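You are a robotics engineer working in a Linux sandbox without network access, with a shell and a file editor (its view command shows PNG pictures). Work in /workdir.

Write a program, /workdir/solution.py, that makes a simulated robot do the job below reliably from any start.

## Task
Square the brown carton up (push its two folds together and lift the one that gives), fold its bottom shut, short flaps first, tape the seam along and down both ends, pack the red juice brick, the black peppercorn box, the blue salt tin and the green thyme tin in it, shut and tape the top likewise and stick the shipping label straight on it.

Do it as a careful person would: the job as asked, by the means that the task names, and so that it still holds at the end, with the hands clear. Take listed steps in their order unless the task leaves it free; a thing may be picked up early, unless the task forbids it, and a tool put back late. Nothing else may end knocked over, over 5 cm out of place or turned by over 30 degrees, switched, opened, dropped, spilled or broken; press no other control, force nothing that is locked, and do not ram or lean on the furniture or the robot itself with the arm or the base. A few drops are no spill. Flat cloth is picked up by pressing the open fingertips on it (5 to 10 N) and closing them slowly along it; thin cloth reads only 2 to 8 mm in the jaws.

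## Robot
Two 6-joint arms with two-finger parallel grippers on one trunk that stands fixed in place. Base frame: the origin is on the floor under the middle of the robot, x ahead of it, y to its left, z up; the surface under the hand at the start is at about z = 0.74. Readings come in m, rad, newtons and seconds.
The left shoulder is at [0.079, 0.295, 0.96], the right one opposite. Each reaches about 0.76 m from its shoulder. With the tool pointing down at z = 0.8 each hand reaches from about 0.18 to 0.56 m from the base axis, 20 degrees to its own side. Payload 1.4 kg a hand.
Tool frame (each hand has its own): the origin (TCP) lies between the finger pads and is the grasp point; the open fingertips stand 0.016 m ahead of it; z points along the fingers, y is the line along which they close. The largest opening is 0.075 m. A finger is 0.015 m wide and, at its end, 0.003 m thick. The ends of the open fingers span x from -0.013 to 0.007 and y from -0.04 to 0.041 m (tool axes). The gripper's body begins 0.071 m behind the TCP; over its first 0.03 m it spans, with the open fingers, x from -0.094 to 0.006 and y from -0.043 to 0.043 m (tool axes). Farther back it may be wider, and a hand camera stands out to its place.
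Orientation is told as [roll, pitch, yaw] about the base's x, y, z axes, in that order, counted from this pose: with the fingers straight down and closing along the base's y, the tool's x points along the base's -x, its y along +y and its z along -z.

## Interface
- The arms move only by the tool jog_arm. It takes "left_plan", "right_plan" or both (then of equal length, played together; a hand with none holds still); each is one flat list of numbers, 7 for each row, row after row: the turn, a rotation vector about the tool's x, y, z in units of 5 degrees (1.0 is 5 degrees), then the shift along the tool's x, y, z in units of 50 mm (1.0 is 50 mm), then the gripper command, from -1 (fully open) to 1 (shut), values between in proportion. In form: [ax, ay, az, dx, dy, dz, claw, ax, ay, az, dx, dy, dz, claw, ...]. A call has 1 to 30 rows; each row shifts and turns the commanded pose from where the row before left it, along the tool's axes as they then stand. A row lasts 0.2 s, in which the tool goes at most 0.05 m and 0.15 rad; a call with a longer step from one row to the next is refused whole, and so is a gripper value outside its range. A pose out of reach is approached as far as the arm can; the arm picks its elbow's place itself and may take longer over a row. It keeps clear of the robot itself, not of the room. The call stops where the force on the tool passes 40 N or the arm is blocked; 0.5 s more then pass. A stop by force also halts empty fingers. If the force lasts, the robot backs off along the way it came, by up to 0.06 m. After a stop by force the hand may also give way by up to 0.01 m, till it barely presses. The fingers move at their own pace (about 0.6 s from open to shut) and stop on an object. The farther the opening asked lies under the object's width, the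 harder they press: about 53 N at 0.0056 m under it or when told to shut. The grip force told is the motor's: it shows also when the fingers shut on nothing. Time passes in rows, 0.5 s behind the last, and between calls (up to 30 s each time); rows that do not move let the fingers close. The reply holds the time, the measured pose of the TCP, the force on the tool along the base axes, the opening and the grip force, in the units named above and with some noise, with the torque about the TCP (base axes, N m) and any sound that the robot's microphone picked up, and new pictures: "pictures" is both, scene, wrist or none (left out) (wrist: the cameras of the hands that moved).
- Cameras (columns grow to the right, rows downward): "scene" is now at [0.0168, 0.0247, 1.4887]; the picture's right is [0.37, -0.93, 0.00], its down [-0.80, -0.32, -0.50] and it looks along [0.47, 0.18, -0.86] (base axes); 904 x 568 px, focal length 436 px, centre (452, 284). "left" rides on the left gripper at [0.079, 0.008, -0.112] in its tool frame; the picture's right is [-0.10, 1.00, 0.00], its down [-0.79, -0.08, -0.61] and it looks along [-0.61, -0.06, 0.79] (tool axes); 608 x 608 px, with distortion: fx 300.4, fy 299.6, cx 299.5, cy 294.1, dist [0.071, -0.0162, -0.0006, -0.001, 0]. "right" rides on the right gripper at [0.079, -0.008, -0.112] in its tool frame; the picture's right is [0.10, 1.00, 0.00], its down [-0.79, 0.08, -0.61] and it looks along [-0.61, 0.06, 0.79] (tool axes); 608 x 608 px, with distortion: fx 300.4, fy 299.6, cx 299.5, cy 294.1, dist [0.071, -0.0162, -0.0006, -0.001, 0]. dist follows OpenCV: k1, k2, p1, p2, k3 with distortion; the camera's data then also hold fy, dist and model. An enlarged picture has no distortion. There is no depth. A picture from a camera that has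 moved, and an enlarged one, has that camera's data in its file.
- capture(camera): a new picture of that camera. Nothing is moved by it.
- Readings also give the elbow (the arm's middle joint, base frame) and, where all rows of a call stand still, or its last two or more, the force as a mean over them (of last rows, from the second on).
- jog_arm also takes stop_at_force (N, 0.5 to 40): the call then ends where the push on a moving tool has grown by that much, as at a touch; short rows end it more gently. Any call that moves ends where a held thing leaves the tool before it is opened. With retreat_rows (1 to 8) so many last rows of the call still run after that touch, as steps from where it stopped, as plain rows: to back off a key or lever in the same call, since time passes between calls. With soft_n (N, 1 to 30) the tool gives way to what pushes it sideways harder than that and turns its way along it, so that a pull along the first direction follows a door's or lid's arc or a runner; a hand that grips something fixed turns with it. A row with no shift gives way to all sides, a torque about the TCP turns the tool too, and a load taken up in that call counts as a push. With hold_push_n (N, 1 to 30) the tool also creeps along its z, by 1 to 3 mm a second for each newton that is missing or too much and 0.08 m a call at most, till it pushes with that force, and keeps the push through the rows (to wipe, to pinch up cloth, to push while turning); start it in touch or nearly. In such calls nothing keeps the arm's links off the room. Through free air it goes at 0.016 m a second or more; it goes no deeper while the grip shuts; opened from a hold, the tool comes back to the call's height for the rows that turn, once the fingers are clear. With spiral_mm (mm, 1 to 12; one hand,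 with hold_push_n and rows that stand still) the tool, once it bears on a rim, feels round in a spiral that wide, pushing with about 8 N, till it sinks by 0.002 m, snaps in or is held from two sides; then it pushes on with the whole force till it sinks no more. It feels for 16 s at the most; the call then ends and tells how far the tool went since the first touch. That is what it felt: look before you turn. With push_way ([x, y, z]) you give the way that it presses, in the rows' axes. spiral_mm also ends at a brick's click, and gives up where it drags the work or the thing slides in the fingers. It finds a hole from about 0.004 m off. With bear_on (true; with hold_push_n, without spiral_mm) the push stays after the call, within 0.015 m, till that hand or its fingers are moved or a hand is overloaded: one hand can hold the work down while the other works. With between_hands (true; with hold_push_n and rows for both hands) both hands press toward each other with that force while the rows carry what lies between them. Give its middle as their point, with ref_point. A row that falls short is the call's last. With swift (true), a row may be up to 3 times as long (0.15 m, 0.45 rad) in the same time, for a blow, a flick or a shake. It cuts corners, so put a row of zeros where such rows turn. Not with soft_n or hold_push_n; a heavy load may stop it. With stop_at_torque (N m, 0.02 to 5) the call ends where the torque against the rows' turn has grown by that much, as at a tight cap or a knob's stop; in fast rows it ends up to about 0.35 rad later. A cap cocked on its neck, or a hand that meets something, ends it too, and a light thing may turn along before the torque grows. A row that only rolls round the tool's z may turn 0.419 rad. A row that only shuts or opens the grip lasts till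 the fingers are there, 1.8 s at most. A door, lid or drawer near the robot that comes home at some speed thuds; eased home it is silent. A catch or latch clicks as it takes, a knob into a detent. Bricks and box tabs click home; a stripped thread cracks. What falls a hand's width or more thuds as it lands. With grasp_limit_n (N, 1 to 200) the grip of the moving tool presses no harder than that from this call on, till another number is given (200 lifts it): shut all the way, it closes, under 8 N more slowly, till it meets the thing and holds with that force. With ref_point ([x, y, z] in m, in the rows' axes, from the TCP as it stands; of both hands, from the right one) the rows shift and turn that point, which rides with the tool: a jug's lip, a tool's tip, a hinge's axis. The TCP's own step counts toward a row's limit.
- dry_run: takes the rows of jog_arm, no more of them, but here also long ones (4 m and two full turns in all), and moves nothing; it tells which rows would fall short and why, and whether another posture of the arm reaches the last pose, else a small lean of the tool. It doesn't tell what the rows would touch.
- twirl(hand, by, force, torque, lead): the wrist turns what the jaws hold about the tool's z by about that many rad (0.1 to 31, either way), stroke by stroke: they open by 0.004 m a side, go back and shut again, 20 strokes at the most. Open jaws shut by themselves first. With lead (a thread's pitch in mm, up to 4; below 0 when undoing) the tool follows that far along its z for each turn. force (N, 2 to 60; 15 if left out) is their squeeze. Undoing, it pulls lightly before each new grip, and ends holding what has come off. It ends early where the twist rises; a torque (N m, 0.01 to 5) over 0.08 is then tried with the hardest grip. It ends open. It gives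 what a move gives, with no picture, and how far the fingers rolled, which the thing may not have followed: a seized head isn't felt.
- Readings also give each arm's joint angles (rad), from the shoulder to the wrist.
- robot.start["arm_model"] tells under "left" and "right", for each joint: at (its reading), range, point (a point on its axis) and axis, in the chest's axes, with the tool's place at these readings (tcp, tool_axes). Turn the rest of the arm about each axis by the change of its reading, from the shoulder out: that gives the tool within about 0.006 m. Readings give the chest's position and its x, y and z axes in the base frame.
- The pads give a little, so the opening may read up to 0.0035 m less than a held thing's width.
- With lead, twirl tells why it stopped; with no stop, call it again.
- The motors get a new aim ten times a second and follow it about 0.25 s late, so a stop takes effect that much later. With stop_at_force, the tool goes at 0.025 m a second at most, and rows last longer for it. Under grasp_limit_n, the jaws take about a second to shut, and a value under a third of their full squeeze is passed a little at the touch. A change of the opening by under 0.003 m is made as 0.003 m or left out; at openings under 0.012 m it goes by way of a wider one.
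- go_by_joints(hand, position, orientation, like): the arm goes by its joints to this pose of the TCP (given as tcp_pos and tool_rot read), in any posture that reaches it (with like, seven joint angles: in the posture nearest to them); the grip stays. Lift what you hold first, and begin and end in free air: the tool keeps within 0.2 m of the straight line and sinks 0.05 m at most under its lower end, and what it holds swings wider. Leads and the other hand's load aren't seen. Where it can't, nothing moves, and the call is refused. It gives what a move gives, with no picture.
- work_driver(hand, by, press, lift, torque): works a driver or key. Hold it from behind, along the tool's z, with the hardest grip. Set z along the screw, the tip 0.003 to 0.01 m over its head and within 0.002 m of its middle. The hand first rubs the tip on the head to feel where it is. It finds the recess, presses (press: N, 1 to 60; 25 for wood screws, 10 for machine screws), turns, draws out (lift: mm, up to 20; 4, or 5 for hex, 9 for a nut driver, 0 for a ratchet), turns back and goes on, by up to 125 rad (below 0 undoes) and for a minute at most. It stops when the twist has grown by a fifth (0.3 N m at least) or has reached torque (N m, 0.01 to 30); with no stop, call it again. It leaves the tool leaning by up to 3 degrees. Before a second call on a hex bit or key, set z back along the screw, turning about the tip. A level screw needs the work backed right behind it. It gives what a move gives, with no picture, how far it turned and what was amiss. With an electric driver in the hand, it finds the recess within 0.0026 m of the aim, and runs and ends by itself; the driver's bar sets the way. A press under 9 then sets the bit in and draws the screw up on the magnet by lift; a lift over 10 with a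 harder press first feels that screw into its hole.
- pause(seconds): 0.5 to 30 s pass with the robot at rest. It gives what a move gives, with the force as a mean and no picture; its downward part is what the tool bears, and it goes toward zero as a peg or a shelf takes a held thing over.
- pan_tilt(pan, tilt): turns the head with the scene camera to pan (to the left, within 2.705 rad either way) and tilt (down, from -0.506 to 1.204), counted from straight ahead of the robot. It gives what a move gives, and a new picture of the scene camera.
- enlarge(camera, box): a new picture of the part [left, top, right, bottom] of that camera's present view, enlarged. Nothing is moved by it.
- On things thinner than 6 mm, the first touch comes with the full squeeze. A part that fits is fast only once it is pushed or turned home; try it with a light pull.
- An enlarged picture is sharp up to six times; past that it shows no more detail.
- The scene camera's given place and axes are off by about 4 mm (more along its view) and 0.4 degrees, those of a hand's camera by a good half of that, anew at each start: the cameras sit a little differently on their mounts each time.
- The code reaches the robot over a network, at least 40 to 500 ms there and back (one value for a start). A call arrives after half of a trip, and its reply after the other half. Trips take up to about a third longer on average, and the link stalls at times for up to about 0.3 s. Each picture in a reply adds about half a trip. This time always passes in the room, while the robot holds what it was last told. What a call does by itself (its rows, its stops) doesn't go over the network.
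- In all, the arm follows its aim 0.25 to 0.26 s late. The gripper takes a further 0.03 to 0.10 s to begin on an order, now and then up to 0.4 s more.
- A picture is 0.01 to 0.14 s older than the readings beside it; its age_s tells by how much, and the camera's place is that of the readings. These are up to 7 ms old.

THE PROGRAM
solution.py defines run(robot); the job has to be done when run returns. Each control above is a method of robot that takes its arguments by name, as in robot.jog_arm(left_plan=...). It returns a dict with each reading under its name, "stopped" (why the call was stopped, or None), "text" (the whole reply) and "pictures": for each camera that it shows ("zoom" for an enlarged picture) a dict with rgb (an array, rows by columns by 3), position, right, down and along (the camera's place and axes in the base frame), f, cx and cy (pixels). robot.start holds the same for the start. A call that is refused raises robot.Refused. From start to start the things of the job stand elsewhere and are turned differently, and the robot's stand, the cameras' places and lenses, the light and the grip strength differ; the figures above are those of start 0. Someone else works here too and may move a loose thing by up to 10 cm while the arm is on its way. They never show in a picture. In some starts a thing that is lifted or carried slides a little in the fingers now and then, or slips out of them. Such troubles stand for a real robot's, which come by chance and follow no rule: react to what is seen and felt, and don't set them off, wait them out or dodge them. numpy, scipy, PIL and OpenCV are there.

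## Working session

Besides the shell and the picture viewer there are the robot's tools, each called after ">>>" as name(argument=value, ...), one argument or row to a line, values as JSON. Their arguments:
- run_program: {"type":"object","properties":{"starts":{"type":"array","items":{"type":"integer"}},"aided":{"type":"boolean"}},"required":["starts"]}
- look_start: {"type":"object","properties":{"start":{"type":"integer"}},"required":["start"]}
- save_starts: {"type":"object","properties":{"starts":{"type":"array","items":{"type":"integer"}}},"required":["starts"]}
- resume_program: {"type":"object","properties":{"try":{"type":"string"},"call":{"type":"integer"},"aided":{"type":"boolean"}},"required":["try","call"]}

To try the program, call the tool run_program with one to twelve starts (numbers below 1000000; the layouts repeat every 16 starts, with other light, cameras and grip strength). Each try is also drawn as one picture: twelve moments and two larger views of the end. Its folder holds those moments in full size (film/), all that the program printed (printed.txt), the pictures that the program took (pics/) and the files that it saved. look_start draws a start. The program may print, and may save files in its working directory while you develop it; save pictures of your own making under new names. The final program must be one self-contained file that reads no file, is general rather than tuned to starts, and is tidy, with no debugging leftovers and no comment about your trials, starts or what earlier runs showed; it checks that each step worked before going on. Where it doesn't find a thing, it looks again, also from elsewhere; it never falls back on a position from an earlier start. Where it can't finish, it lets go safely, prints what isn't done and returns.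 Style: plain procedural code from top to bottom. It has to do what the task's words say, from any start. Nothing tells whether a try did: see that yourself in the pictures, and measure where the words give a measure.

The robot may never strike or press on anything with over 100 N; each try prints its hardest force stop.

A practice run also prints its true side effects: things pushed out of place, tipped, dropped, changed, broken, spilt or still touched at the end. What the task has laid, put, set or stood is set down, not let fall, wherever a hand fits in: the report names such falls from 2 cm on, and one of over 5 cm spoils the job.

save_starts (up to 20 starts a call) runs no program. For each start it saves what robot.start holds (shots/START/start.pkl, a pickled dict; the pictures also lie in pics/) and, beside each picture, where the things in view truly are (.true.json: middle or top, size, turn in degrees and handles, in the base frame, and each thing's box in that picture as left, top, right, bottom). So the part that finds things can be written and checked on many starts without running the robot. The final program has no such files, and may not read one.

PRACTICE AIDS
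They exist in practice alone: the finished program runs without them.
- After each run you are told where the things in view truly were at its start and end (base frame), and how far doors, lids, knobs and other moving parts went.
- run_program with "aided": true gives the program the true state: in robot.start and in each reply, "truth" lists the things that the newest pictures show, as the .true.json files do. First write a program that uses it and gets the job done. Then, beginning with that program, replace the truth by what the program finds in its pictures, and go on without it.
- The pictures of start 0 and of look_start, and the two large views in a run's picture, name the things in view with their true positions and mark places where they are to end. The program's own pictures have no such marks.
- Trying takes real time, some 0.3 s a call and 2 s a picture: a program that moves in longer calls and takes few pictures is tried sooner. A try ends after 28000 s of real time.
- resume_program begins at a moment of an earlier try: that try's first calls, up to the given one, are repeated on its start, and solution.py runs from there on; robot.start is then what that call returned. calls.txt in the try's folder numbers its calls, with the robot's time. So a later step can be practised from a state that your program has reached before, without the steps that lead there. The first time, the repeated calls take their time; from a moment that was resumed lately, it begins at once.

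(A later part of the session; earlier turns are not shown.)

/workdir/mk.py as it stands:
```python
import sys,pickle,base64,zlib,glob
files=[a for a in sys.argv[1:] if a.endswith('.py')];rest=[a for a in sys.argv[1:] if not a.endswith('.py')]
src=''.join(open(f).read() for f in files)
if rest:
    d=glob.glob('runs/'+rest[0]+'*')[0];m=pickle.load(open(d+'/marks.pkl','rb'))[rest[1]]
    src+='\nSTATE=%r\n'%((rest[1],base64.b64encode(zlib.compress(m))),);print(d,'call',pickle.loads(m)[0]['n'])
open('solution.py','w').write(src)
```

>>> run_program(
  starts=[22,16,19,20,23,31,17,26],
  aided=true,
)

```text
start 22: the program ran to its end; ended at 491 s after 326 calls; force stops 0; side effects: none; picture: runs/086_start22/film.png
truly, at the start (base frame, m): red juice brick middle [0.398, 0.269, 0.758], turned 2.0 degrees; brown carton inside top [0.458, 0.1, 0.818], turned -90.0 degrees; black peppercorn box middle [0.41, 0.37, 0.755], turned 0.0 degrees; blue salt tin middle [0.594, 0.443, 0.76], turned -133.0 degrees; green thyme tin middle [0.488, 0.39, 0.759], turned -179.0 degrees; shipping label middle [0.65, 0.3, 0.815], turned -90.0 degrees; brown carton back bottom flap middle [0.414, -0.05, 0.751], turned to 0.0 degrees (shut 90.0, open 0.0); brown carton right bottom flap middle [0.418, -0.08, 0.744], turned to -0.0 degrees (shut 90.0, open 0.0); brown carton front bottom flap middle [0.414, 0.1, 0.742], turned to 0.0 degrees (shut 90.0, open 0.0); brown carton left bottom flap middle [0.418, 0.13, 0.748], turned to 0.0 degrees (shut 90.0, open 0.0); brown carton back wall middle [0.505, -0.05, 0.751], turned to 178.0 degrees (shut 90.0, open 0.0); brown carton left wall middle [0.505, 0.13, 0.748], turned to 2.0 degrees (shut 90.0, open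 0.0); brown carton back top flap middle [0.596, -0.05, 0.751], turned to 0.0 degrees (shut 90.0, open 0.0); brown carton front top flap middle [0.596, 0.1, 0.742], turned to 0.0 degrees (shut 90.0, open 0.0); brown carton left top flap middle [0.592, 0.13, 0.748], turned to 0.0 degrees (shut 90.0, open 0.0); red tape gun middle [0.554, -0.281, 0.769], turned 10.0 degrees
truly, at the end (base frame, m): brown carton middle [0.376, -0.049, 0.869], turned -18.0 degrees; red juice brick middle [0.398, 0.269, 0.758], turned 2.0 degrees; brown carton inside top [0.4, 0.024, 0.916], turned -18.0 degrees; black peppercorn box middle [0.41, 0.37, 0.755], turned 0.0 degrees; blue salt tin middle [0.594, 0.443, 0.76], turned -133.0 degrees; green thyme tin middle [0.488, 0.39, 0.759], turned -179.0 degrees; shipping label middle [0.65, 0.3, 0.815], turned -90.0 degrees; brown carton back bottom flap middle [0.458, 0.105, 0.954], turned to -33.8 degrees (shut 90.0, open 0.0); brown carton front bottom flap middle [0.376, -0.049, 0.96], turned to 0.1 degrees (shut 90.0, open 0.0); brown carton left bottom flap middle [0.312, 0.052, 0.956], turned to -1.0 degrees (shut 90.0, open 0.0); red tape gun middle [0.37, -0.253, 0.769], turned -75.0 degrees; purple shallot pot middle [0.4, -0.47, 0.76], turned 90.0 degrees; green chives pot middle [0.4, -0.545, 0.76], turned 90.0 degrees; blue thyme pot middle [0.475, -0.47, 0.76], turned 90.0 degrees; brown carton left wall middle [0.312, 0.052, 0.869], turned to 78.2 degrees (shut 90.0, open 0.0); brown carton back wall middle [0.451, 0.085, 0.869], turned to 101.8 degrees (shut 90.0, open 0.0)
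truly, parts that move: brown carton back bottom flap turns from 90 (shut) to 0 (open) degrees: 0 at the start, -79.4 to 0.5 on the way, -33.8 at the end; brown carton right bottom flap turns from 90 (shut) to 0 (open) degrees: -0 at the start, -1 to 3.9 on the way, -0.9 at the end; brown carton front bottom flap turns from 90 (shut) to 0 (open) degrees: 0 at the start, -1.1 to 8.2 on the way, 0.1 at the end; brown carton left bottom flap turns from 90 (shut) to 0 (open) degrees: 0 at the start, -7.4 to 0 on the way, -1 at the end; brown carton back wall turns from 90 (shut) to 0 (open) degrees: 178 at the start, 45 to 178 on the way, 101.8 at the end; brown carton left wall turns from 90 (shut) to 0 (open) degrees: 2 at the start, 2 to 135 on the way, 78.2 at the end; brown carton back top flap turns from 90 (shut) to 0 (open) degrees: 0 at the start, 0 to 0.2 on the way, -0 at the end; brown carton front top flap turns from 90 (shut) to 0 (open) degrees: 0 at the start, 0 to 1.1 on the way, 1.1 at the end
Stopped, as the check after it failed. Not done: standing it bottom up, folding the bottom, taping the bottom, turning the carton over, packing, folding the top, taping the top, sticking the label on, putting the gun back.

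start 16: the program ran to its end; ended at 500 s after 296 calls; force stops 0; side effects: none; picture: runs/086_start16/film.png
truly, at the start (base frame, m): brown carton middle [0.449, -0.025, 0.742], turned -124.0 degrees; red juice brick middle [0.367, 0.168, 0.758], turned -97.0 degrees; brown carton inside top [0.41, 0.001, 0.818], turned -124.0 degrees; black peppercorn box middle [0.488, 0.368, 0.755], turned 29.0 degrees; blue salt tin middle [0.378, 0.344, 0.76], turned 135.0 degrees; green thyme tin middle [0.45, 0.18, 0.759], turned -50.0 degrees; shipping label middle [0.592, 0.208, 0.815], turned -95.0 degrees; brown carton back bottom flap middle [0.289, -0.098, 0.751], turned to 0.0 degrees (shut 90.0, open 0.0); brown carton right bottom flap middle [0.276, -0.125, 0.744], turned to -0.0 degrees (shut 90.0, open 0.0); brown carton front bottom flap middle [0.373, 0.026, 0.742], turned to 0.0 degrees (shut 90.0, open 0.0); brown carton left bottom flap middle [0.394, 0.049, 0.748], turned to 0.0 degrees (shut 90.0, open 0.0); brown carton back wall middle [0.365, -0.149, 0.751], turned to 178.0 degrees (shut 90.0, open 0.0); brown carton left wall middle [0.466, 0.0, 0.748], turned to 2.0 degrees (shut 90.0, open 0.0); brown carton back top flap middle [0.441, -0.2, 0.751], turned to 0.0 degrees (shut 90.0, open 0.0); brown carton front top flap middle [0.525, -0.076, 0.742], turned to 0.0 degrees (shut 90.0, open 0.0); brown carton left top flap middle [0.538, -0.049, 0.748], turned to 0.0 degrees (shut 90.0, open 0.0)
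truly, at the end (base frame, m): brown carton middle [0.479, 0.247, 0.811], turned 23.0 degrees; red juice brick middle [0.367, 0.168, 0.758], turned -97.0 degrees; brown carton inside top [0.482, 0.248, 0.901], turned 23.0 degrees; black peppercorn box middle [0.47, 0.407, 0.755], turned 20.0 degrees; blue salt tin middle [0.375, 0.351, 0.76], turned 135.0 degrees; green thyme tin middle [0.45, 0.18, 0.759], turned -50.0 degrees; shipping label middle [0.592, 0.208, 0.815], turned -95.0 degrees; brown carton left bottom flap middle [0.481, 0.17, 0.863], turned to -0.5 degrees (shut 90.0, open 0.0); brown carton left wall middle [0.451, 0.238, 0.817], turned to 2.0 degrees (shut 90.0, open 0.0); brown carton front bottom flap middle [0.511, 0.176, 0.858], turned to -0.2 degrees (shut 90.0, open 0.0); red tape gun middle [0.258, -0.484, 0.769], turned 28.0 degrees; brown carton left top flap middle [0.42, 0.307, 0.772], turned to -0.5 degrees (shut 90.0, open 0.0); brown carton front top flap middle [0.448, 0.318, 0.764], turned to 0.9 degrees (shut 90.0, open 0.0); purple shallot pot middle [0.3, -0.57, 0.76], turned 90.0 degrees; blue thyme pot middle [0.375, -0.57, 0.76], turned 90.0 degrees
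truly, parts that move: brown carton back bottom flap turns from 90 (shut) to 0 (open) degrees: 0 at the start, -58.9 to 7.2 on the way, -2.8 at the end; brown carton right bottom flap turns from 90 (shut) to 0 (open) degrees: -0 at the start, -6.4 to 2.7 on the way, 0.3 at the end; brown carton front bottom flap turns from 90 (shut) to 0 (open) degrees: 0 at the start, -1 to 9.8 on the way, -0.2 at the end; brown carton left bottom flap turns from 90 (shut) to 0 (open) degrees: 0 at the start, -9 to 0.4 on the way, -0.5 at the end; brown carton back wall turns from 90 (shut) to 0 (open) degrees: 178 at the start, 175.5 to 178 on the way, 178 at the end; brown carton left wall turns from 90 (shut) to 0 (open) degrees: 2 at the start, 2 to 4.5 on the way, 2 at the end; brown carton back top flap turns from 90 (shut) to 0 (open) degrees: 0 at the start, -0.1 to 1.8 on the way, 0.9 at the end; brown carton front top flap turns from 90 (shut) to 0 (open) degrees: 0 at the start, 0 to 0.9 on the way, 0.9 at the end
Stopped, as the black peppercorn box is not to be seen. Not done: squaring the carton up, standing it bottom up, folding the bottom, taping the bottom, turning the carton over, packing, folding the top, taping the top, sticking the label on, putting the gun back.

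start 19: the program ran to its end; ended at 575 s after 351 calls; force stops 0; side effects: none; picture: runs/086_start19/film.png
truly, at the start (base frame, m): brown carton middle [0.394, -0.03, 0.742], turned 7.0 degrees; red juice brick middle [0.422, 0.218, 0.758], turned 29.0 degrees; brown carton inside top [0.399, -0.077, 0.818], turned 7.0 degrees; black peppercorn box middle [0.312, 0.229, 0.755], turned -145.0 degrees; blue salt tin middle [0.492, 0.33, 0.76], turned -139.0 degrees; green thyme tin middle [0.337, 0.319, 0.759], turned -91.0 degrees; shipping label middle [0.535, 0.188, 0.815], turned -89.0 degrees; brown carton left wall middle [0.364, -0.034, 0.748], turned to 2.0 degrees (shut 90.0, open 0.0); brown carton left bottom flap middle [0.374, -0.121, 0.748], turned to 0.0 degrees (shut 90.0, open 0.0); brown carton left top flap middle [0.354, 0.053, 0.748], turned to 0.0 degrees (shut 90.0, open 0.0); brown carton front bottom flap middle [0.404, -0.121, 0.742], turned to 0.0 degrees (shut 90.0, open 0.0); brown carton front top flap middle [0.383, 0.06, 0.742], turned to 0.0 degrees (shut 90.0, open 0.0); label feeder middle [0.561, 0.189, 0.777], turned -89.0 degrees; brown carton back wall middle [0.543, -0.013, 0.751], turned to 178.0 degrees (shut 90.0, open 0.0); brown carton back bottom flap middle [0.553, -0.104, 0.751], turned to 0.0 degrees (shut 90.0, open 0.0); red tape gun middle [0.455, -0.279, 0.769], turned 5.0 degrees
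truly, at the end (base frame, m): brown carton middle [0.487, -0.032, 0.742], turned -83.0 degrees; red juice brick middle [0.422, 0.218, 0.758], turned 29.0 degrees; brown carton inside top [0.44, -0.037, 0.818], turned -83.0 degrees; black peppercorn box middle [0.312, 0.229, 0.755], turned -145.0 degrees; blue salt tin middle [0.492, 0.33, 0.76], turned -139.0 degrees; green thyme tin middle [0.337, 0.319, 0.759], turned -91.0 degrees; shipping label middle [0.535, 0.188, 0.815], turned -89.0 degrees; red tape gun middle [0.26, -0.482, 0.769], turned 27.0 degrees; purple shallot pot middle [0.3, -0.57, 0.76], turned 90.0 degrees
truly, parts that move: brown carton left wall turns from 90 (shut) to 0 (open) degrees: 2 at the start, 2 to 2 on the way, 2 at the end; brown carton left bottom flap turns from 90 (shut) to 0 (open) degrees: 0 at the start, -11.4 to 0 on the way, -1.1 at the end; brown carton left top flap turns from 90 (shut) to 0 (open) degrees: 0 at the start, -0.4 to 0.6 on the way, -0.4 at the end; brown carton front bottom flap turns from 90 (shut) to 0 (open) degrees: 0 at the start, 0 to 12.3 on the way, 1.3 at the end; brown carton front top flap turns from 90 (shut) to 0 (open) degrees: 0 at the start, -0.4 to 0.6 on the way, 0.6 at the end; brown carton back wall turns from 90 (shut) to 0 (open) degrees: 178 at the start, 178 to 178 on the way, 178 at the end; brown carton back bottom flap turns from 90 (shut) to 0 (open) degrees: 0 at the start, -49.8 to 0.5 on the way, -9.3 at the end; brown carton back top flap turns from 90 (shut) to 0 (open) degrees: 0 at the start, -0.1 to 0.6 on the way, -0.1 at the end
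Stopped, as the check after it failed. Not done: squaring the carton up, standing it bottom up, folding the bottom, taping the bottom, turning the carton over, packing, folding the top, taping the top, sticking the label on, putting the gun back.

start 20: the program ran to its end; ended at 453 s after 301 calls; force stops 0; side effects: none; picture: runs/086_start20/film.png
truly, at the start (base frame, m): brown carton middle [0.459, 0.059, 0.742], turned -111.0 degrees; red juice brick middle [0.337, 0.388, 0.758], turned 155.0 degrees; brown carton inside top [0.415, 0.075, 0.818], turned -111.0 degrees; black peppercorn box middle [0.408, 0.307, 0.755], turned 179.0 degrees; blue salt tin middle [0.515, 0.23, 0.76], turned -92.0 degrees; green thyme tin middle [0.543, 0.374, 0.759], turned 81.0 degrees; shipping label middle [0.619, 0.225, 0.815], turned -108.0 degrees; brown carton back bottom flap middle [0.32, -0.049, 0.751], turned to 0.0 degrees (shut 90.0, open 0.0); brown carton back wall middle [0.406, -0.081, 0.751], turned to 178.0 degrees (shut 90.0, open 0.0); brown carton front bottom flap middle [0.374, 0.091, 0.742], turned to 0.0 degrees (shut 90.0, open 0.0); brown carton left bottom flap middle [0.389, 0.118, 0.748], turned to 0.0 degrees (shut 90.0, open 0.0); brown carton left wall middle [0.47, 0.087, 0.748], turned to 2.0 degrees (shut 90.0, open 0.0); brown carton back top flap middle [0.491, -0.114, 0.751], turned to 0.0 degrees (shut 90.0, open 0.0); brown carton front top flap middle [0.545, 0.026, 0.742], turned to 0.0 degrees (shut 90.0, open 0.0); brown carton left top flap middle [0.552, 0.055, 0.748], turned to 0.0 degrees (shut 90.0, open 0.0); red tape gun middle [0.481, -0.293, 0.769], turned 13.0 degrees
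truly, at the end (base frame, m): brown carton middle [0.478, 0.022, 0.742], turned -86.0 degrees; red juice brick middle [0.337, 0.388, 0.758], turned 155.0 degrees; brown carton inside top [0.431, 0.018, 0.818], turned -86.0 degrees; black peppercorn box middle [0.408, 0.307, 0.755], turned 179.0 degrees; blue salt tin middle [0.515, 0.23, 0.76], turned -92.0 degrees; green thyme tin middle [0.543, 0.374, 0.759], turned 81.0 degrees; shipping label middle [0.619, 0.225, 0.815], turned -108.0 degrees; red tape gun middle [0.329, -0.324, 0.769], turned -91.0 degrees; purple shallot pot middle [0.35, -0.52, 0.76], turned 90.0 degrees; blue thyme pot middle [0.425, -0.52, 0.76], turned 90.0 degrees; green chives pot middle [0.35, -0.595, 0.76], turned 90.0 degrees
truly, parts that move: brown carton back bottom flap turns from 90 (shut) to 0 (open) degrees: 0 at the start, -62.2 to 0.5 on the way, -10 at the end; brown carton back wall turns from 90 (shut) to 0 (open) degrees: 178 at the start, 178 to 178 on the way, 178 at the end; brown carton front bottom flap turns from 90 (shut) to 0 (open) degrees: 0 at the start, -0.1 to 8.8 on the way, 1.2 at the end; brown carton left bottom flap turns from 90 (shut) to 0 (open) degrees: 0 at the start, -8 to 0.5 on the way, -1.2 at the end; brown carton left wall turns from 90 (shut) to 0 (open) degrees: 2 at the start, 2 to 2 on the way, 2 at the end; brown carton back top flap turns from 90 (shut) to 0 (open) degrees: 0 at the start, 0 to 0.5 on the way, 0.4 at the end; brown carton front top flap turns from 90 (shut) to 0 (open) degrees: 0 at the start, -0.3 to 0.1 on the way, 0 at the end; brown carton left top flap turns from 90 (shut) to 0 (open) degrees: 0 at the start, 0 to 0.5 on the way, 0.3 at the end
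Stopped, as the flat carton does not follow. Not done: squaring the carton up, standing it bottom up, folding the bottom, taping the bottom, turning the carton over, packing, folding the top, taping the top, sticking the label on, putting the gun back.

start 23: the program ran to its end; ended at 459 s after 289 calls; force stops 0; side effects: none; picture: runs/086_start23/film.png
truly, at the start (base frame, m): brown carton middle [0.391, -0.005, 0.742], turned -87.0 degrees; red juice brick middle [0.306, 0.318, 0.758], turned 68.0 degrees; brown carton inside top [0.344, -0.008, 0.818], turned -87.0 degrees; black peppercorn box middle [0.524, 0.302, 0.755], turned 74.0 degrees; blue salt tin middle [0.318, 0.199, 0.76], turned 167.0 degrees; green thyme tin middle [0.189, 0.181, 0.759], turned -144.0 degrees; shipping label middle [0.549, 0.151, 0.815], turned -92.0 degrees; brown carton left bottom flap middle [0.302, 0.021, 0.748], turned to 0.0 degrees (shut 90.0, open 0.0); brown carton front bottom flap middle [0.3, -0.01, 0.742], turned to 0.0 degrees (shut 90.0, open 0.0); brown carton left wall middle [0.39, 0.025, 0.748], turned to 2.0 degrees (shut 90.0, open 0.0); brown carton back bottom flap middle [0.307, -0.159, 0.751], turned to 0.0 degrees (shut 90.0, open 0.0); brown carton back wall middle [0.398, -0.155, 0.751], turned to 178.0 degrees (shut 90.0, open 0.0); brown carton left top flap middle [0.477, 0.029, 0.748], turned to 0.0 degrees (shut 90.0, open 0.0); brown carton front top flap middle [0.482, -0.001, 0.742], turned to 0.0 degrees (shut 90.0, open 0.0); brown carton back top flap middle [0.489, -0.151, 0.751], turned to 0.0 degrees (shut 90.0, open 0.0); label feeder middle [0.575, 0.15, 0.777], turned -92.0 degrees
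truly, at the end (base frame, m): brown carton middle [0.541, -0.093, 0.742], turned -98.0 degrees; red juice brick middle [0.306, 0.318, 0.758], turned 68.0 degrees; brown carton inside top [0.494, -0.086, 0.819], turned -98.0 degrees; black peppercorn box middle [0.524, 0.302, 0.755], turned 74.0 degrees; blue salt tin middle [0.318, 0.199, 0.76], turned 167.0 degrees; green thyme tin middle [0.189, 0.181, 0.759], turned -144.0 degrees; shipping label middle [0.549, 0.151, 0.815], turned -92.0 degrees; brown carton back bottom flap middle [0.437, -0.22, 0.82], turned to -33.2 degrees (shut 90.0, open 0.0); red tape gun middle [0.193, -0.478, 0.769], turned 16.0 degrees; brown carton right bottom flap middle [0.43, -0.255, 0.768], turned to -0.3 degrees (shut 90.0, open 0.0); blue thyme pot middle [0.325, -0.57, 0.76], turned 90.0 degrees; purple shallot pot middle [0.25, -0.57, 0.76], turned 90.0 degrees; brown carton back wall middle [0.522, -0.232, 0.799], turned to 159.2 degrees (shut 90.0, open 0.0)
truly, parts that move: brown carton left bottom flap turns from 90 (shut) to 0 (open) degrees: 0 at the start, -8.5 to 0.4 on the way, -0.5 at the end; brown carton front bottom flap turns from 90 (shut) to 0 (open) degrees: 0 at the start, -1.4 to 9.3 on the way, -0 at the end; brown carton left wall turns from 90 (shut) to 0 (open) degrees: 2 at the start, 2 to 58.1 on the way, 20.8 at the end; brown carton back bottom flap turns from 90 (shut) to 0 (open) degrees: 0 at the start, -66.1 to 0.5 on the way, -33.2 at the end; brown carton back wall turns from 90 (shut) to 0 (open) degrees: 178 at the start, 121.9 to 178 on the way, 159.2 at the end; brown carton left top flap turns from 90 (shut) to 0 (open) degrees: 0 at the start, -0.3 to 0.3 on the way, -0.2 at the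 end; brown carton front top flap turns from 90 (shut) to 0 (open) degrees: 0 at the start, -0.2 to 0.7 on the way, 0.6 at the end; brown carton back top flap turns from 90 (shut) to 0 (open) degrees: 0 at the start, 0 to 0.5 on the way, 0.4 at the end
Stopped, as the hands cannot reach that. Not done: squaring the carton up, standing it bottom up, folding the bottom, taping the bottom, turning the carton over, packing, folding the top, taping the top, sticking the label on, putting the gun back.

start 31: the program ran to its end; ended at 513 s after 317 calls; force stops 1, the hardest at 40 N; side effects: none; picture: runs/086_start31/film.png
truly, at the start (base frame, m): brown carton middle [0.521, 0.04, 0.742], turned -93.0 degrees; red juice brick middle [0.347, 0.281, 0.758], turned 82.0 degrees; brown carton inside top [0.474, 0.043, 0.818], turned -93.0 degrees; black peppercorn box middle [0.457, 0.31, 0.755], turned 103.0 degrees; blue salt tin middle [0.431, 0.206, 0.76], turned -78.0 degrees; green thyme tin middle [0.441, 0.4, 0.759], turned 178.0 degrees; shipping label middle [0.578, 0.312, 0.815], turned -73.0 degrees; brown carton back bottom flap middle [0.421, -0.104, 0.751], turned to 0.0 degrees (shut 90.0, open 0.0); brown carton front bottom flap middle [0.43, 0.045, 0.742], turned to 0.0 degrees (shut 90.0, open 0.0); brown carton left bottom flap middle [0.435, 0.075, 0.748], turned to 0.0 degrees (shut 90.0, open 0.0); brown carton right bottom flap middle [0.424, -0.135, 0.744], turned to -0.0 degrees (shut 90.0, open 0.0); brown carton back wall middle [0.513, -0.109, 0.751], turned to 178.0 degrees (shut 90.0, open 0.0); brown carton left wall middle [0.522, 0.07, 0.748], turned to 2.0 degrees (shut 90.0, open 0.0); label feeder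 middle [0.602, 0.32, 0.777], turned -73.0 degrees; red tape gun middle [0.481, -0.286, 0.769], turned 12.0 degrees; brown carton left top flap middle [0.61, 0.066, 0.748], turned to 0.0 degrees (shut 90.0, open 0.0)
truly, at the end (base frame, m): brown carton middle [0.55, 0.047, 0.742], turned -101.0 degrees; red juice brick middle [0.347, 0.281, 0.758], turned 82.0 degrees; brown carton inside top [0.504, 0.056, 0.818], turned -101.0 degrees; black peppercorn box middle [0.457, 0.31, 0.755], turned 103.0 degrees; blue salt tin middle [0.431, 0.207, 0.76], turned -79.0 degrees; green thyme tin middle [0.441, 0.4, 0.759], turned 178.0 degrees; shipping label middle [0.578, 0.312, 0.815], turned -73.0 degrees; red tape gun middle [0.334, -0.3, 0.769], turned -86.0 degrees; purple shallot pot middle [0.35, -0.52, 0.76], turned 90.0 degrees; blue thyme pot middle [0.425, -0.52, 0.76], turned 90.0 degrees
truly, parts that move: brown carton back bottom flap turns from 90 (shut) to 0 (open) degrees: 0 at the start, -75.6 to 0.4 on the way, -38.6 at the end; brown carton front bottom flap turns from 90 (shut) to 0 (open) degrees: 0 at the start, -3.1 to 8.5 on the way, -0 at the end; brown carton left bottom flap turns from 90 (shut) to 0 (open) degrees: 0 at the start, -7.8 to 0.4 on the way, 0.3 at the end; brown carton right bottom flap turns from 90 (shut) to 0 (open) degrees: -0 at the start, -1.6 to 3.5 on the way, -1.1 at the end; brown carton back wall turns from 90 (shut) to 0 (open) degrees: 178 at the start, 124.2 to 178 on the way, 159.7 at the end; brown carton left wall turns from 90 (shut) to 0 (open) degrees: 2 at the start, 2 to 55.8 on the way, 20.3 at the end; brown carton left top flap turns from 90 (shut) to 0 (open) degrees: 0 at the start, 0 to 0.2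 on the way, 0.2 at the end; brown carton back top flap turns from 90 (shut) to 0 (open) degrees: 0 at the start, 0 to 0.3 on the way, 0.3 at the end
Stopped, as the hands cannot reach that. Not done: squaring the carton up, standing it bottom up, folding the bottom, taping the bottom, turning the carton over, packing, folding the top, taping the top, sticking the label on, putting the gun back.

start 17: the program ran to its end; ended at 455 s after 304 calls; force stops 0; side effects: none; picture: runs/086_start17/film.png
truly, at the start (base frame, m): brown carton middle [0.413, 0.04, 0.742], turned -105.0 degrees; red juice brick middle [0.348, 0.387, 0.758], turned 56.0 degrees; brown carton inside top [0.368, 0.053, 0.818], turned -105.0 degrees; black peppercorn box middle [0.453, 0.229, 0.755], turned -18.0 degrees; blue salt tin middle [0.536, 0.399, 0.76], turned -25.0 degrees; green thyme tin middle [0.343, 0.261, 0.759], turned 39.0 degrees; shipping label middle [0.557, 0.246, 0.815], turned -96.0 degrees; brown carton back bottom flap middle [0.286, -0.081, 0.751], turned to 0.0 degrees (shut 90.0, open 0.0); brown carton front bottom flap middle [0.325, 0.064, 0.742], turned to 0.0 degrees (shut 90.0, open 0.0); brown carton left bottom flap middle [0.337, 0.092, 0.748], turned to 0.0 degrees (shut 90.0, open 0.0); brown carton back wall middle [0.375, -0.104, 0.751], turned to 178.0 degrees (shut 90.0, open 0.0); brown carton left wall middle [0.421, 0.07, 0.748], turned to 2.0 degrees (shut 90.0, open 0.0); brown carton back top flap middle [0.463, -0.128, 0.751], turned to 0.0 degrees (shut 90.0, open 0.0); brown carton front top flap middle [0.502, 0.017, 0.742], turned to 0.0 degrees (shut 90.0, open 0.0); brown carton left top flap middle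 [0.506, 0.047, 0.748], turned to 0.0 degrees (shut 90.0, open 0.0); label feeder middle [0.583, 0.244, 0.777], turned -96.0 degrees
truly, at the end (base frame, m): brown carton middle [0.37, -0.112, 0.869], turned -18.0 degrees; red juice brick middle [0.348, 0.387, 0.758], turned 56.0 degrees; brown carton inside top [0.394, -0.039, 0.916], turned -18.0 degrees; black peppercorn box middle [0.453, 0.229, 0.755], turned -18.0 degrees; blue salt tin middle [0.536, 0.399, 0.76], turned -25.0 degrees; green thyme tin middle [0.343, 0.261, 0.759], turned 39.0 degrees; shipping label middle [0.557, 0.246, 0.815], turned -96.0 degrees; brown carton front bottom flap middle [0.37, -0.112, 0.96], turned to 0.3 degrees (shut 90.0, open 0.0); red tape gun middle [0.259, -0.434, 0.769], turned 35.0 degrees; brown carton back bottom flap middle [0.454, 0.039, 0.955], turned to -31.1 degrees (shut 90.0, open 0.0); brown carton right bottom flap middle [0.511, -0.08, 0.956], turned to -0.8 degrees (shut 90.0, open 0.0); brown carton left bottom flap middle [0.307, -0.012, 0.956], turned to -0.1 degrees (shut 90.0, open 0.0); purple shallot pot middle [0.3, -0.52, 0.76], turned 90.0 degrees; blue thyme pot middle [0.375, -0.52, 0.76], turned 90.0 degrees
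truly, parts that move: brown carton back bottom flap turns from 90 (shut) to 0 (open) degrees: 0 at the start, -65 to 0.5 on the way, -31.1 at the end; brown carton front bottom flap turns from 90 (shut) to 0 (open) degrees: 0 at the start, -1 to 0.5 on the way, 0.3 at the end; brown carton left bottom flap turns from 90 (shut) to 0 (open) degrees: 0 at the start, -0.1 to 0 on the way, -0.1 at the end; brown carton back wall turns from 90 (shut) to 0 (open) degrees: 178 at the start, 45 to 178 on the way, 102.8 at the end; brown carton left wall turns from 90 (shut) to 0 (open) degrees: 2 at the start, 2 to 135 on the way, 77.2 at the end; brown carton back top flap turns from 90 (shut) to 0 (open) degrees: 0 at the start, -0.4 to 0 on the way, -0.4 at the end; brown carton front top flap turns from 90 (shut) to 0 (open) degrees: 0 at the start, -0.5 to 1.3 on the way, 1.3 at the end; brown carton left top flap turns from 90 (shut) to 0 (open) degrees: 0 at the start, 0 to 0.4 on the way, 0.3 at the end
Stopped, as the check after it failed. Not done: standing it bottom up, folding the bottom, taping the bottom, turning the carton over, packing, folding the top, taping the top, sticking the label on, putting the gun back.

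start 26: the program ran to its end; ended at 521 s after 332 calls; force stops 0; side effects: none; picture: runs/086_start26/film.png
truly, at the start (base frame, m): brown carton middle [0.355, 0.0, 0.742], turned -90.0 degrees; red juice brick middle [0.311, 0.171, 0.758], turned 97.0 degrees; brown carton inside top [0.308, 0.0, 0.818], turned -90.0 degrees; black peppercorn box middle [0.47, 0.322, 0.755], turned 13.0 degrees; blue salt tin middle [0.259, 0.268, 0.76], turned -166.0 degrees; green thyme tin middle [0.357, 0.312, 0.759], turned 159.0 degrees; shipping label middle [0.5, 0.2, 0.815], turned -90.0 degrees; brown carton left bottom flap middle [0.268, 0.03, 0.748], turned to 0.0 degrees (shut 90.0, open 0.0); brown carton front bottom flap middle [0.264, 0.0, 0.742], turned to 0.0 degrees (shut 90.0, open 0.0); brown carton left wall middle [0.355, 0.03, 0.748], turned to 2.0 degrees (shut 90.0, open 0.0); brown carton back bottom flap middle [0.264, -0.15, 0.751], turned to 0.0 degrees (shut 90.0, open 0.0); brown carton back wall middle [0.355, -0.15, 0.751], turned to 178.0 degrees (shut 90.0, open 0.0); brown carton left top flap middle [0.442, 0.03, 0.748], turned to 0.0 degrees (shut 90.0, open 0.0); brown carton front top flap middle [0.446, 0.0, 0.742], turned to 0.0 degrees (shut 90.0, open 0.0); brown carton back top flap middle [0.446, -0.15, 0.751], turned to 0.0 degrees (shut 90.0, open 0.0); label feeder middle [0.526, 0.2, 0.777], turned -90.0 degrees
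truly, at the end (base frame, m): brown carton middle [0.479, -0.03, 0.742], turned -87.0 degrees; red juice brick middle [0.311, 0.171, 0.758], turned 97.0 degrees; brown carton inside top [0.432, -0.033, 0.818], turned -87.0 degrees; black peppercorn box middle [0.47, 0.322, 0.755], turned 13.0 degrees; blue salt tin middle [0.259, 0.268, 0.76], turned -166.0 degrees; green thyme tin middle [0.357, 0.312, 0.759], turned 159.0 degrees; shipping label middle [0.5, 0.2, 0.815], turned -90.0 degrees; red tape gun middle [0.201, -0.478, 0.769], turned 17.0 degrees; label feeder middle [0.526, 0.2, 0.777], turned -90.0 degrees; blue thyme pot middle [0.325, -0.57, 0.76], turned 90.0 degrees; purple shallot pot middle [0.25, -0.57, 0.76], turned 90.0 degrees
truly, parts that move: brown carton left bottom flap turns from 90 (shut) to 0 (open) degrees: 0 at the start, -10.6 to 0 on the way, -1.2 at the end; brown carton front bottom flap turns from 90 (shut) to 0 (open) degrees: 0 at the start, 0 to 11.5 on the way, 1.2 at the end; brown carton left wall turns from 90 (shut) to 0 (open) degrees: 2 at the start, 2 to 2 on the way, 2 at the end; brown carton back bottom flap turns from 90 (shut) to 0 (open) degrees: 0 at the start, -60.1 to 0.5 on the way, -9.3 at the end; brown carton back wall turns from 90 (shut) to 0 (open) degrees: 178 at the start, 178 to 178 on the way, 178 at the end; brown carton left top flap turns from 90 (shut) to 0 (open) degrees: 0 at the start, 0 to 0.6 on the way, 0.3 at the end; brown carton front top flap turns from 90 (shut) to 0 (open) degrees: 0 at the start, -0.3 to 0 on the way, 0 at the end; brown carton back top flap turns from 90 (shut) to 0 (open) degrees: 0 at the start, -0.4 to 0 on the way, -0.4 at the end
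Stopped, as the flat carton does not follow. Not done: squaring the carton up, standing it bottom up, folding the bottom, taping the bottom, turning the carton over, packing, folding the top, taping the top, sticking the label on, putting the gun back.
```

```bash
cd /workdir; ls; wc -l src/*; cat b.sh; cat ll.sh; cat ed.py
```

```text
b.sh
cal.pkl
dev.py
dv.py
ed.py
gun0.py
job1.py
job1_old.py
l.sh
label1.py
last.sh
lib2.py
ll.sh
log.txt
m.sh
marks.pkl
mk.py
mock.py
mont.py
o.py
off.py
old
pack1.py
pics
q.sh
r.sh
runs
see1.py
shots
solution.py
src
start0
t1.py
t10.py
t2.py
t3.py
t4.py
t5.py
t6.py
tab.py
tape1.py
v
x16.py
x17.py
x20.py
x21.py
  296 src/a_arm.py
  133 src/b_see.py
  173 src/c_find.py
  229 src/d_square.py
   58 src/e_gun.py
  157 src/f_fold.py
   87 src/g_tape.py
   61 src/h_pack.py
   46 src/i_label.py
   38 src/j_run.py
   48 src/z_dev.py
 1326 total
# b.sh [last step] [run mark]
L=${1:-99}; [ $# -gt 0 ] && shift; python mk.py src/*.py "$@"; sed -i "s/^LAST = 99/LAST = $L/" solution.py; python -m pyflakes solution.py 2>/dev/null; python -c "import solution"
# ll.sh pattern [width]: compact logs of the last run's starts
N=$(ls -d runs/*/ | tail -1 | cut -c6-8)
for d in runs/${N}_*; do echo "$d: $(grep -vE '^(#|      )' $d/log.txt | grep -E "$1" | sed 's/  */ /g; s/np.float64//g; s/\[ /[/g; s/ \]/]/g' | cut -c1-${2:-150} | tr '\n' '|')"; done
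def sub(f,*pairs):
    s=open('src/'+f).read()
    for a,b in zip(pairs[::2],pairs[1::2]):
        assert s.count(a)==1,(f,s.count(a),a[:60]);s=s.replace(a,b)
    open('src/'+f,'w').write(s)
```

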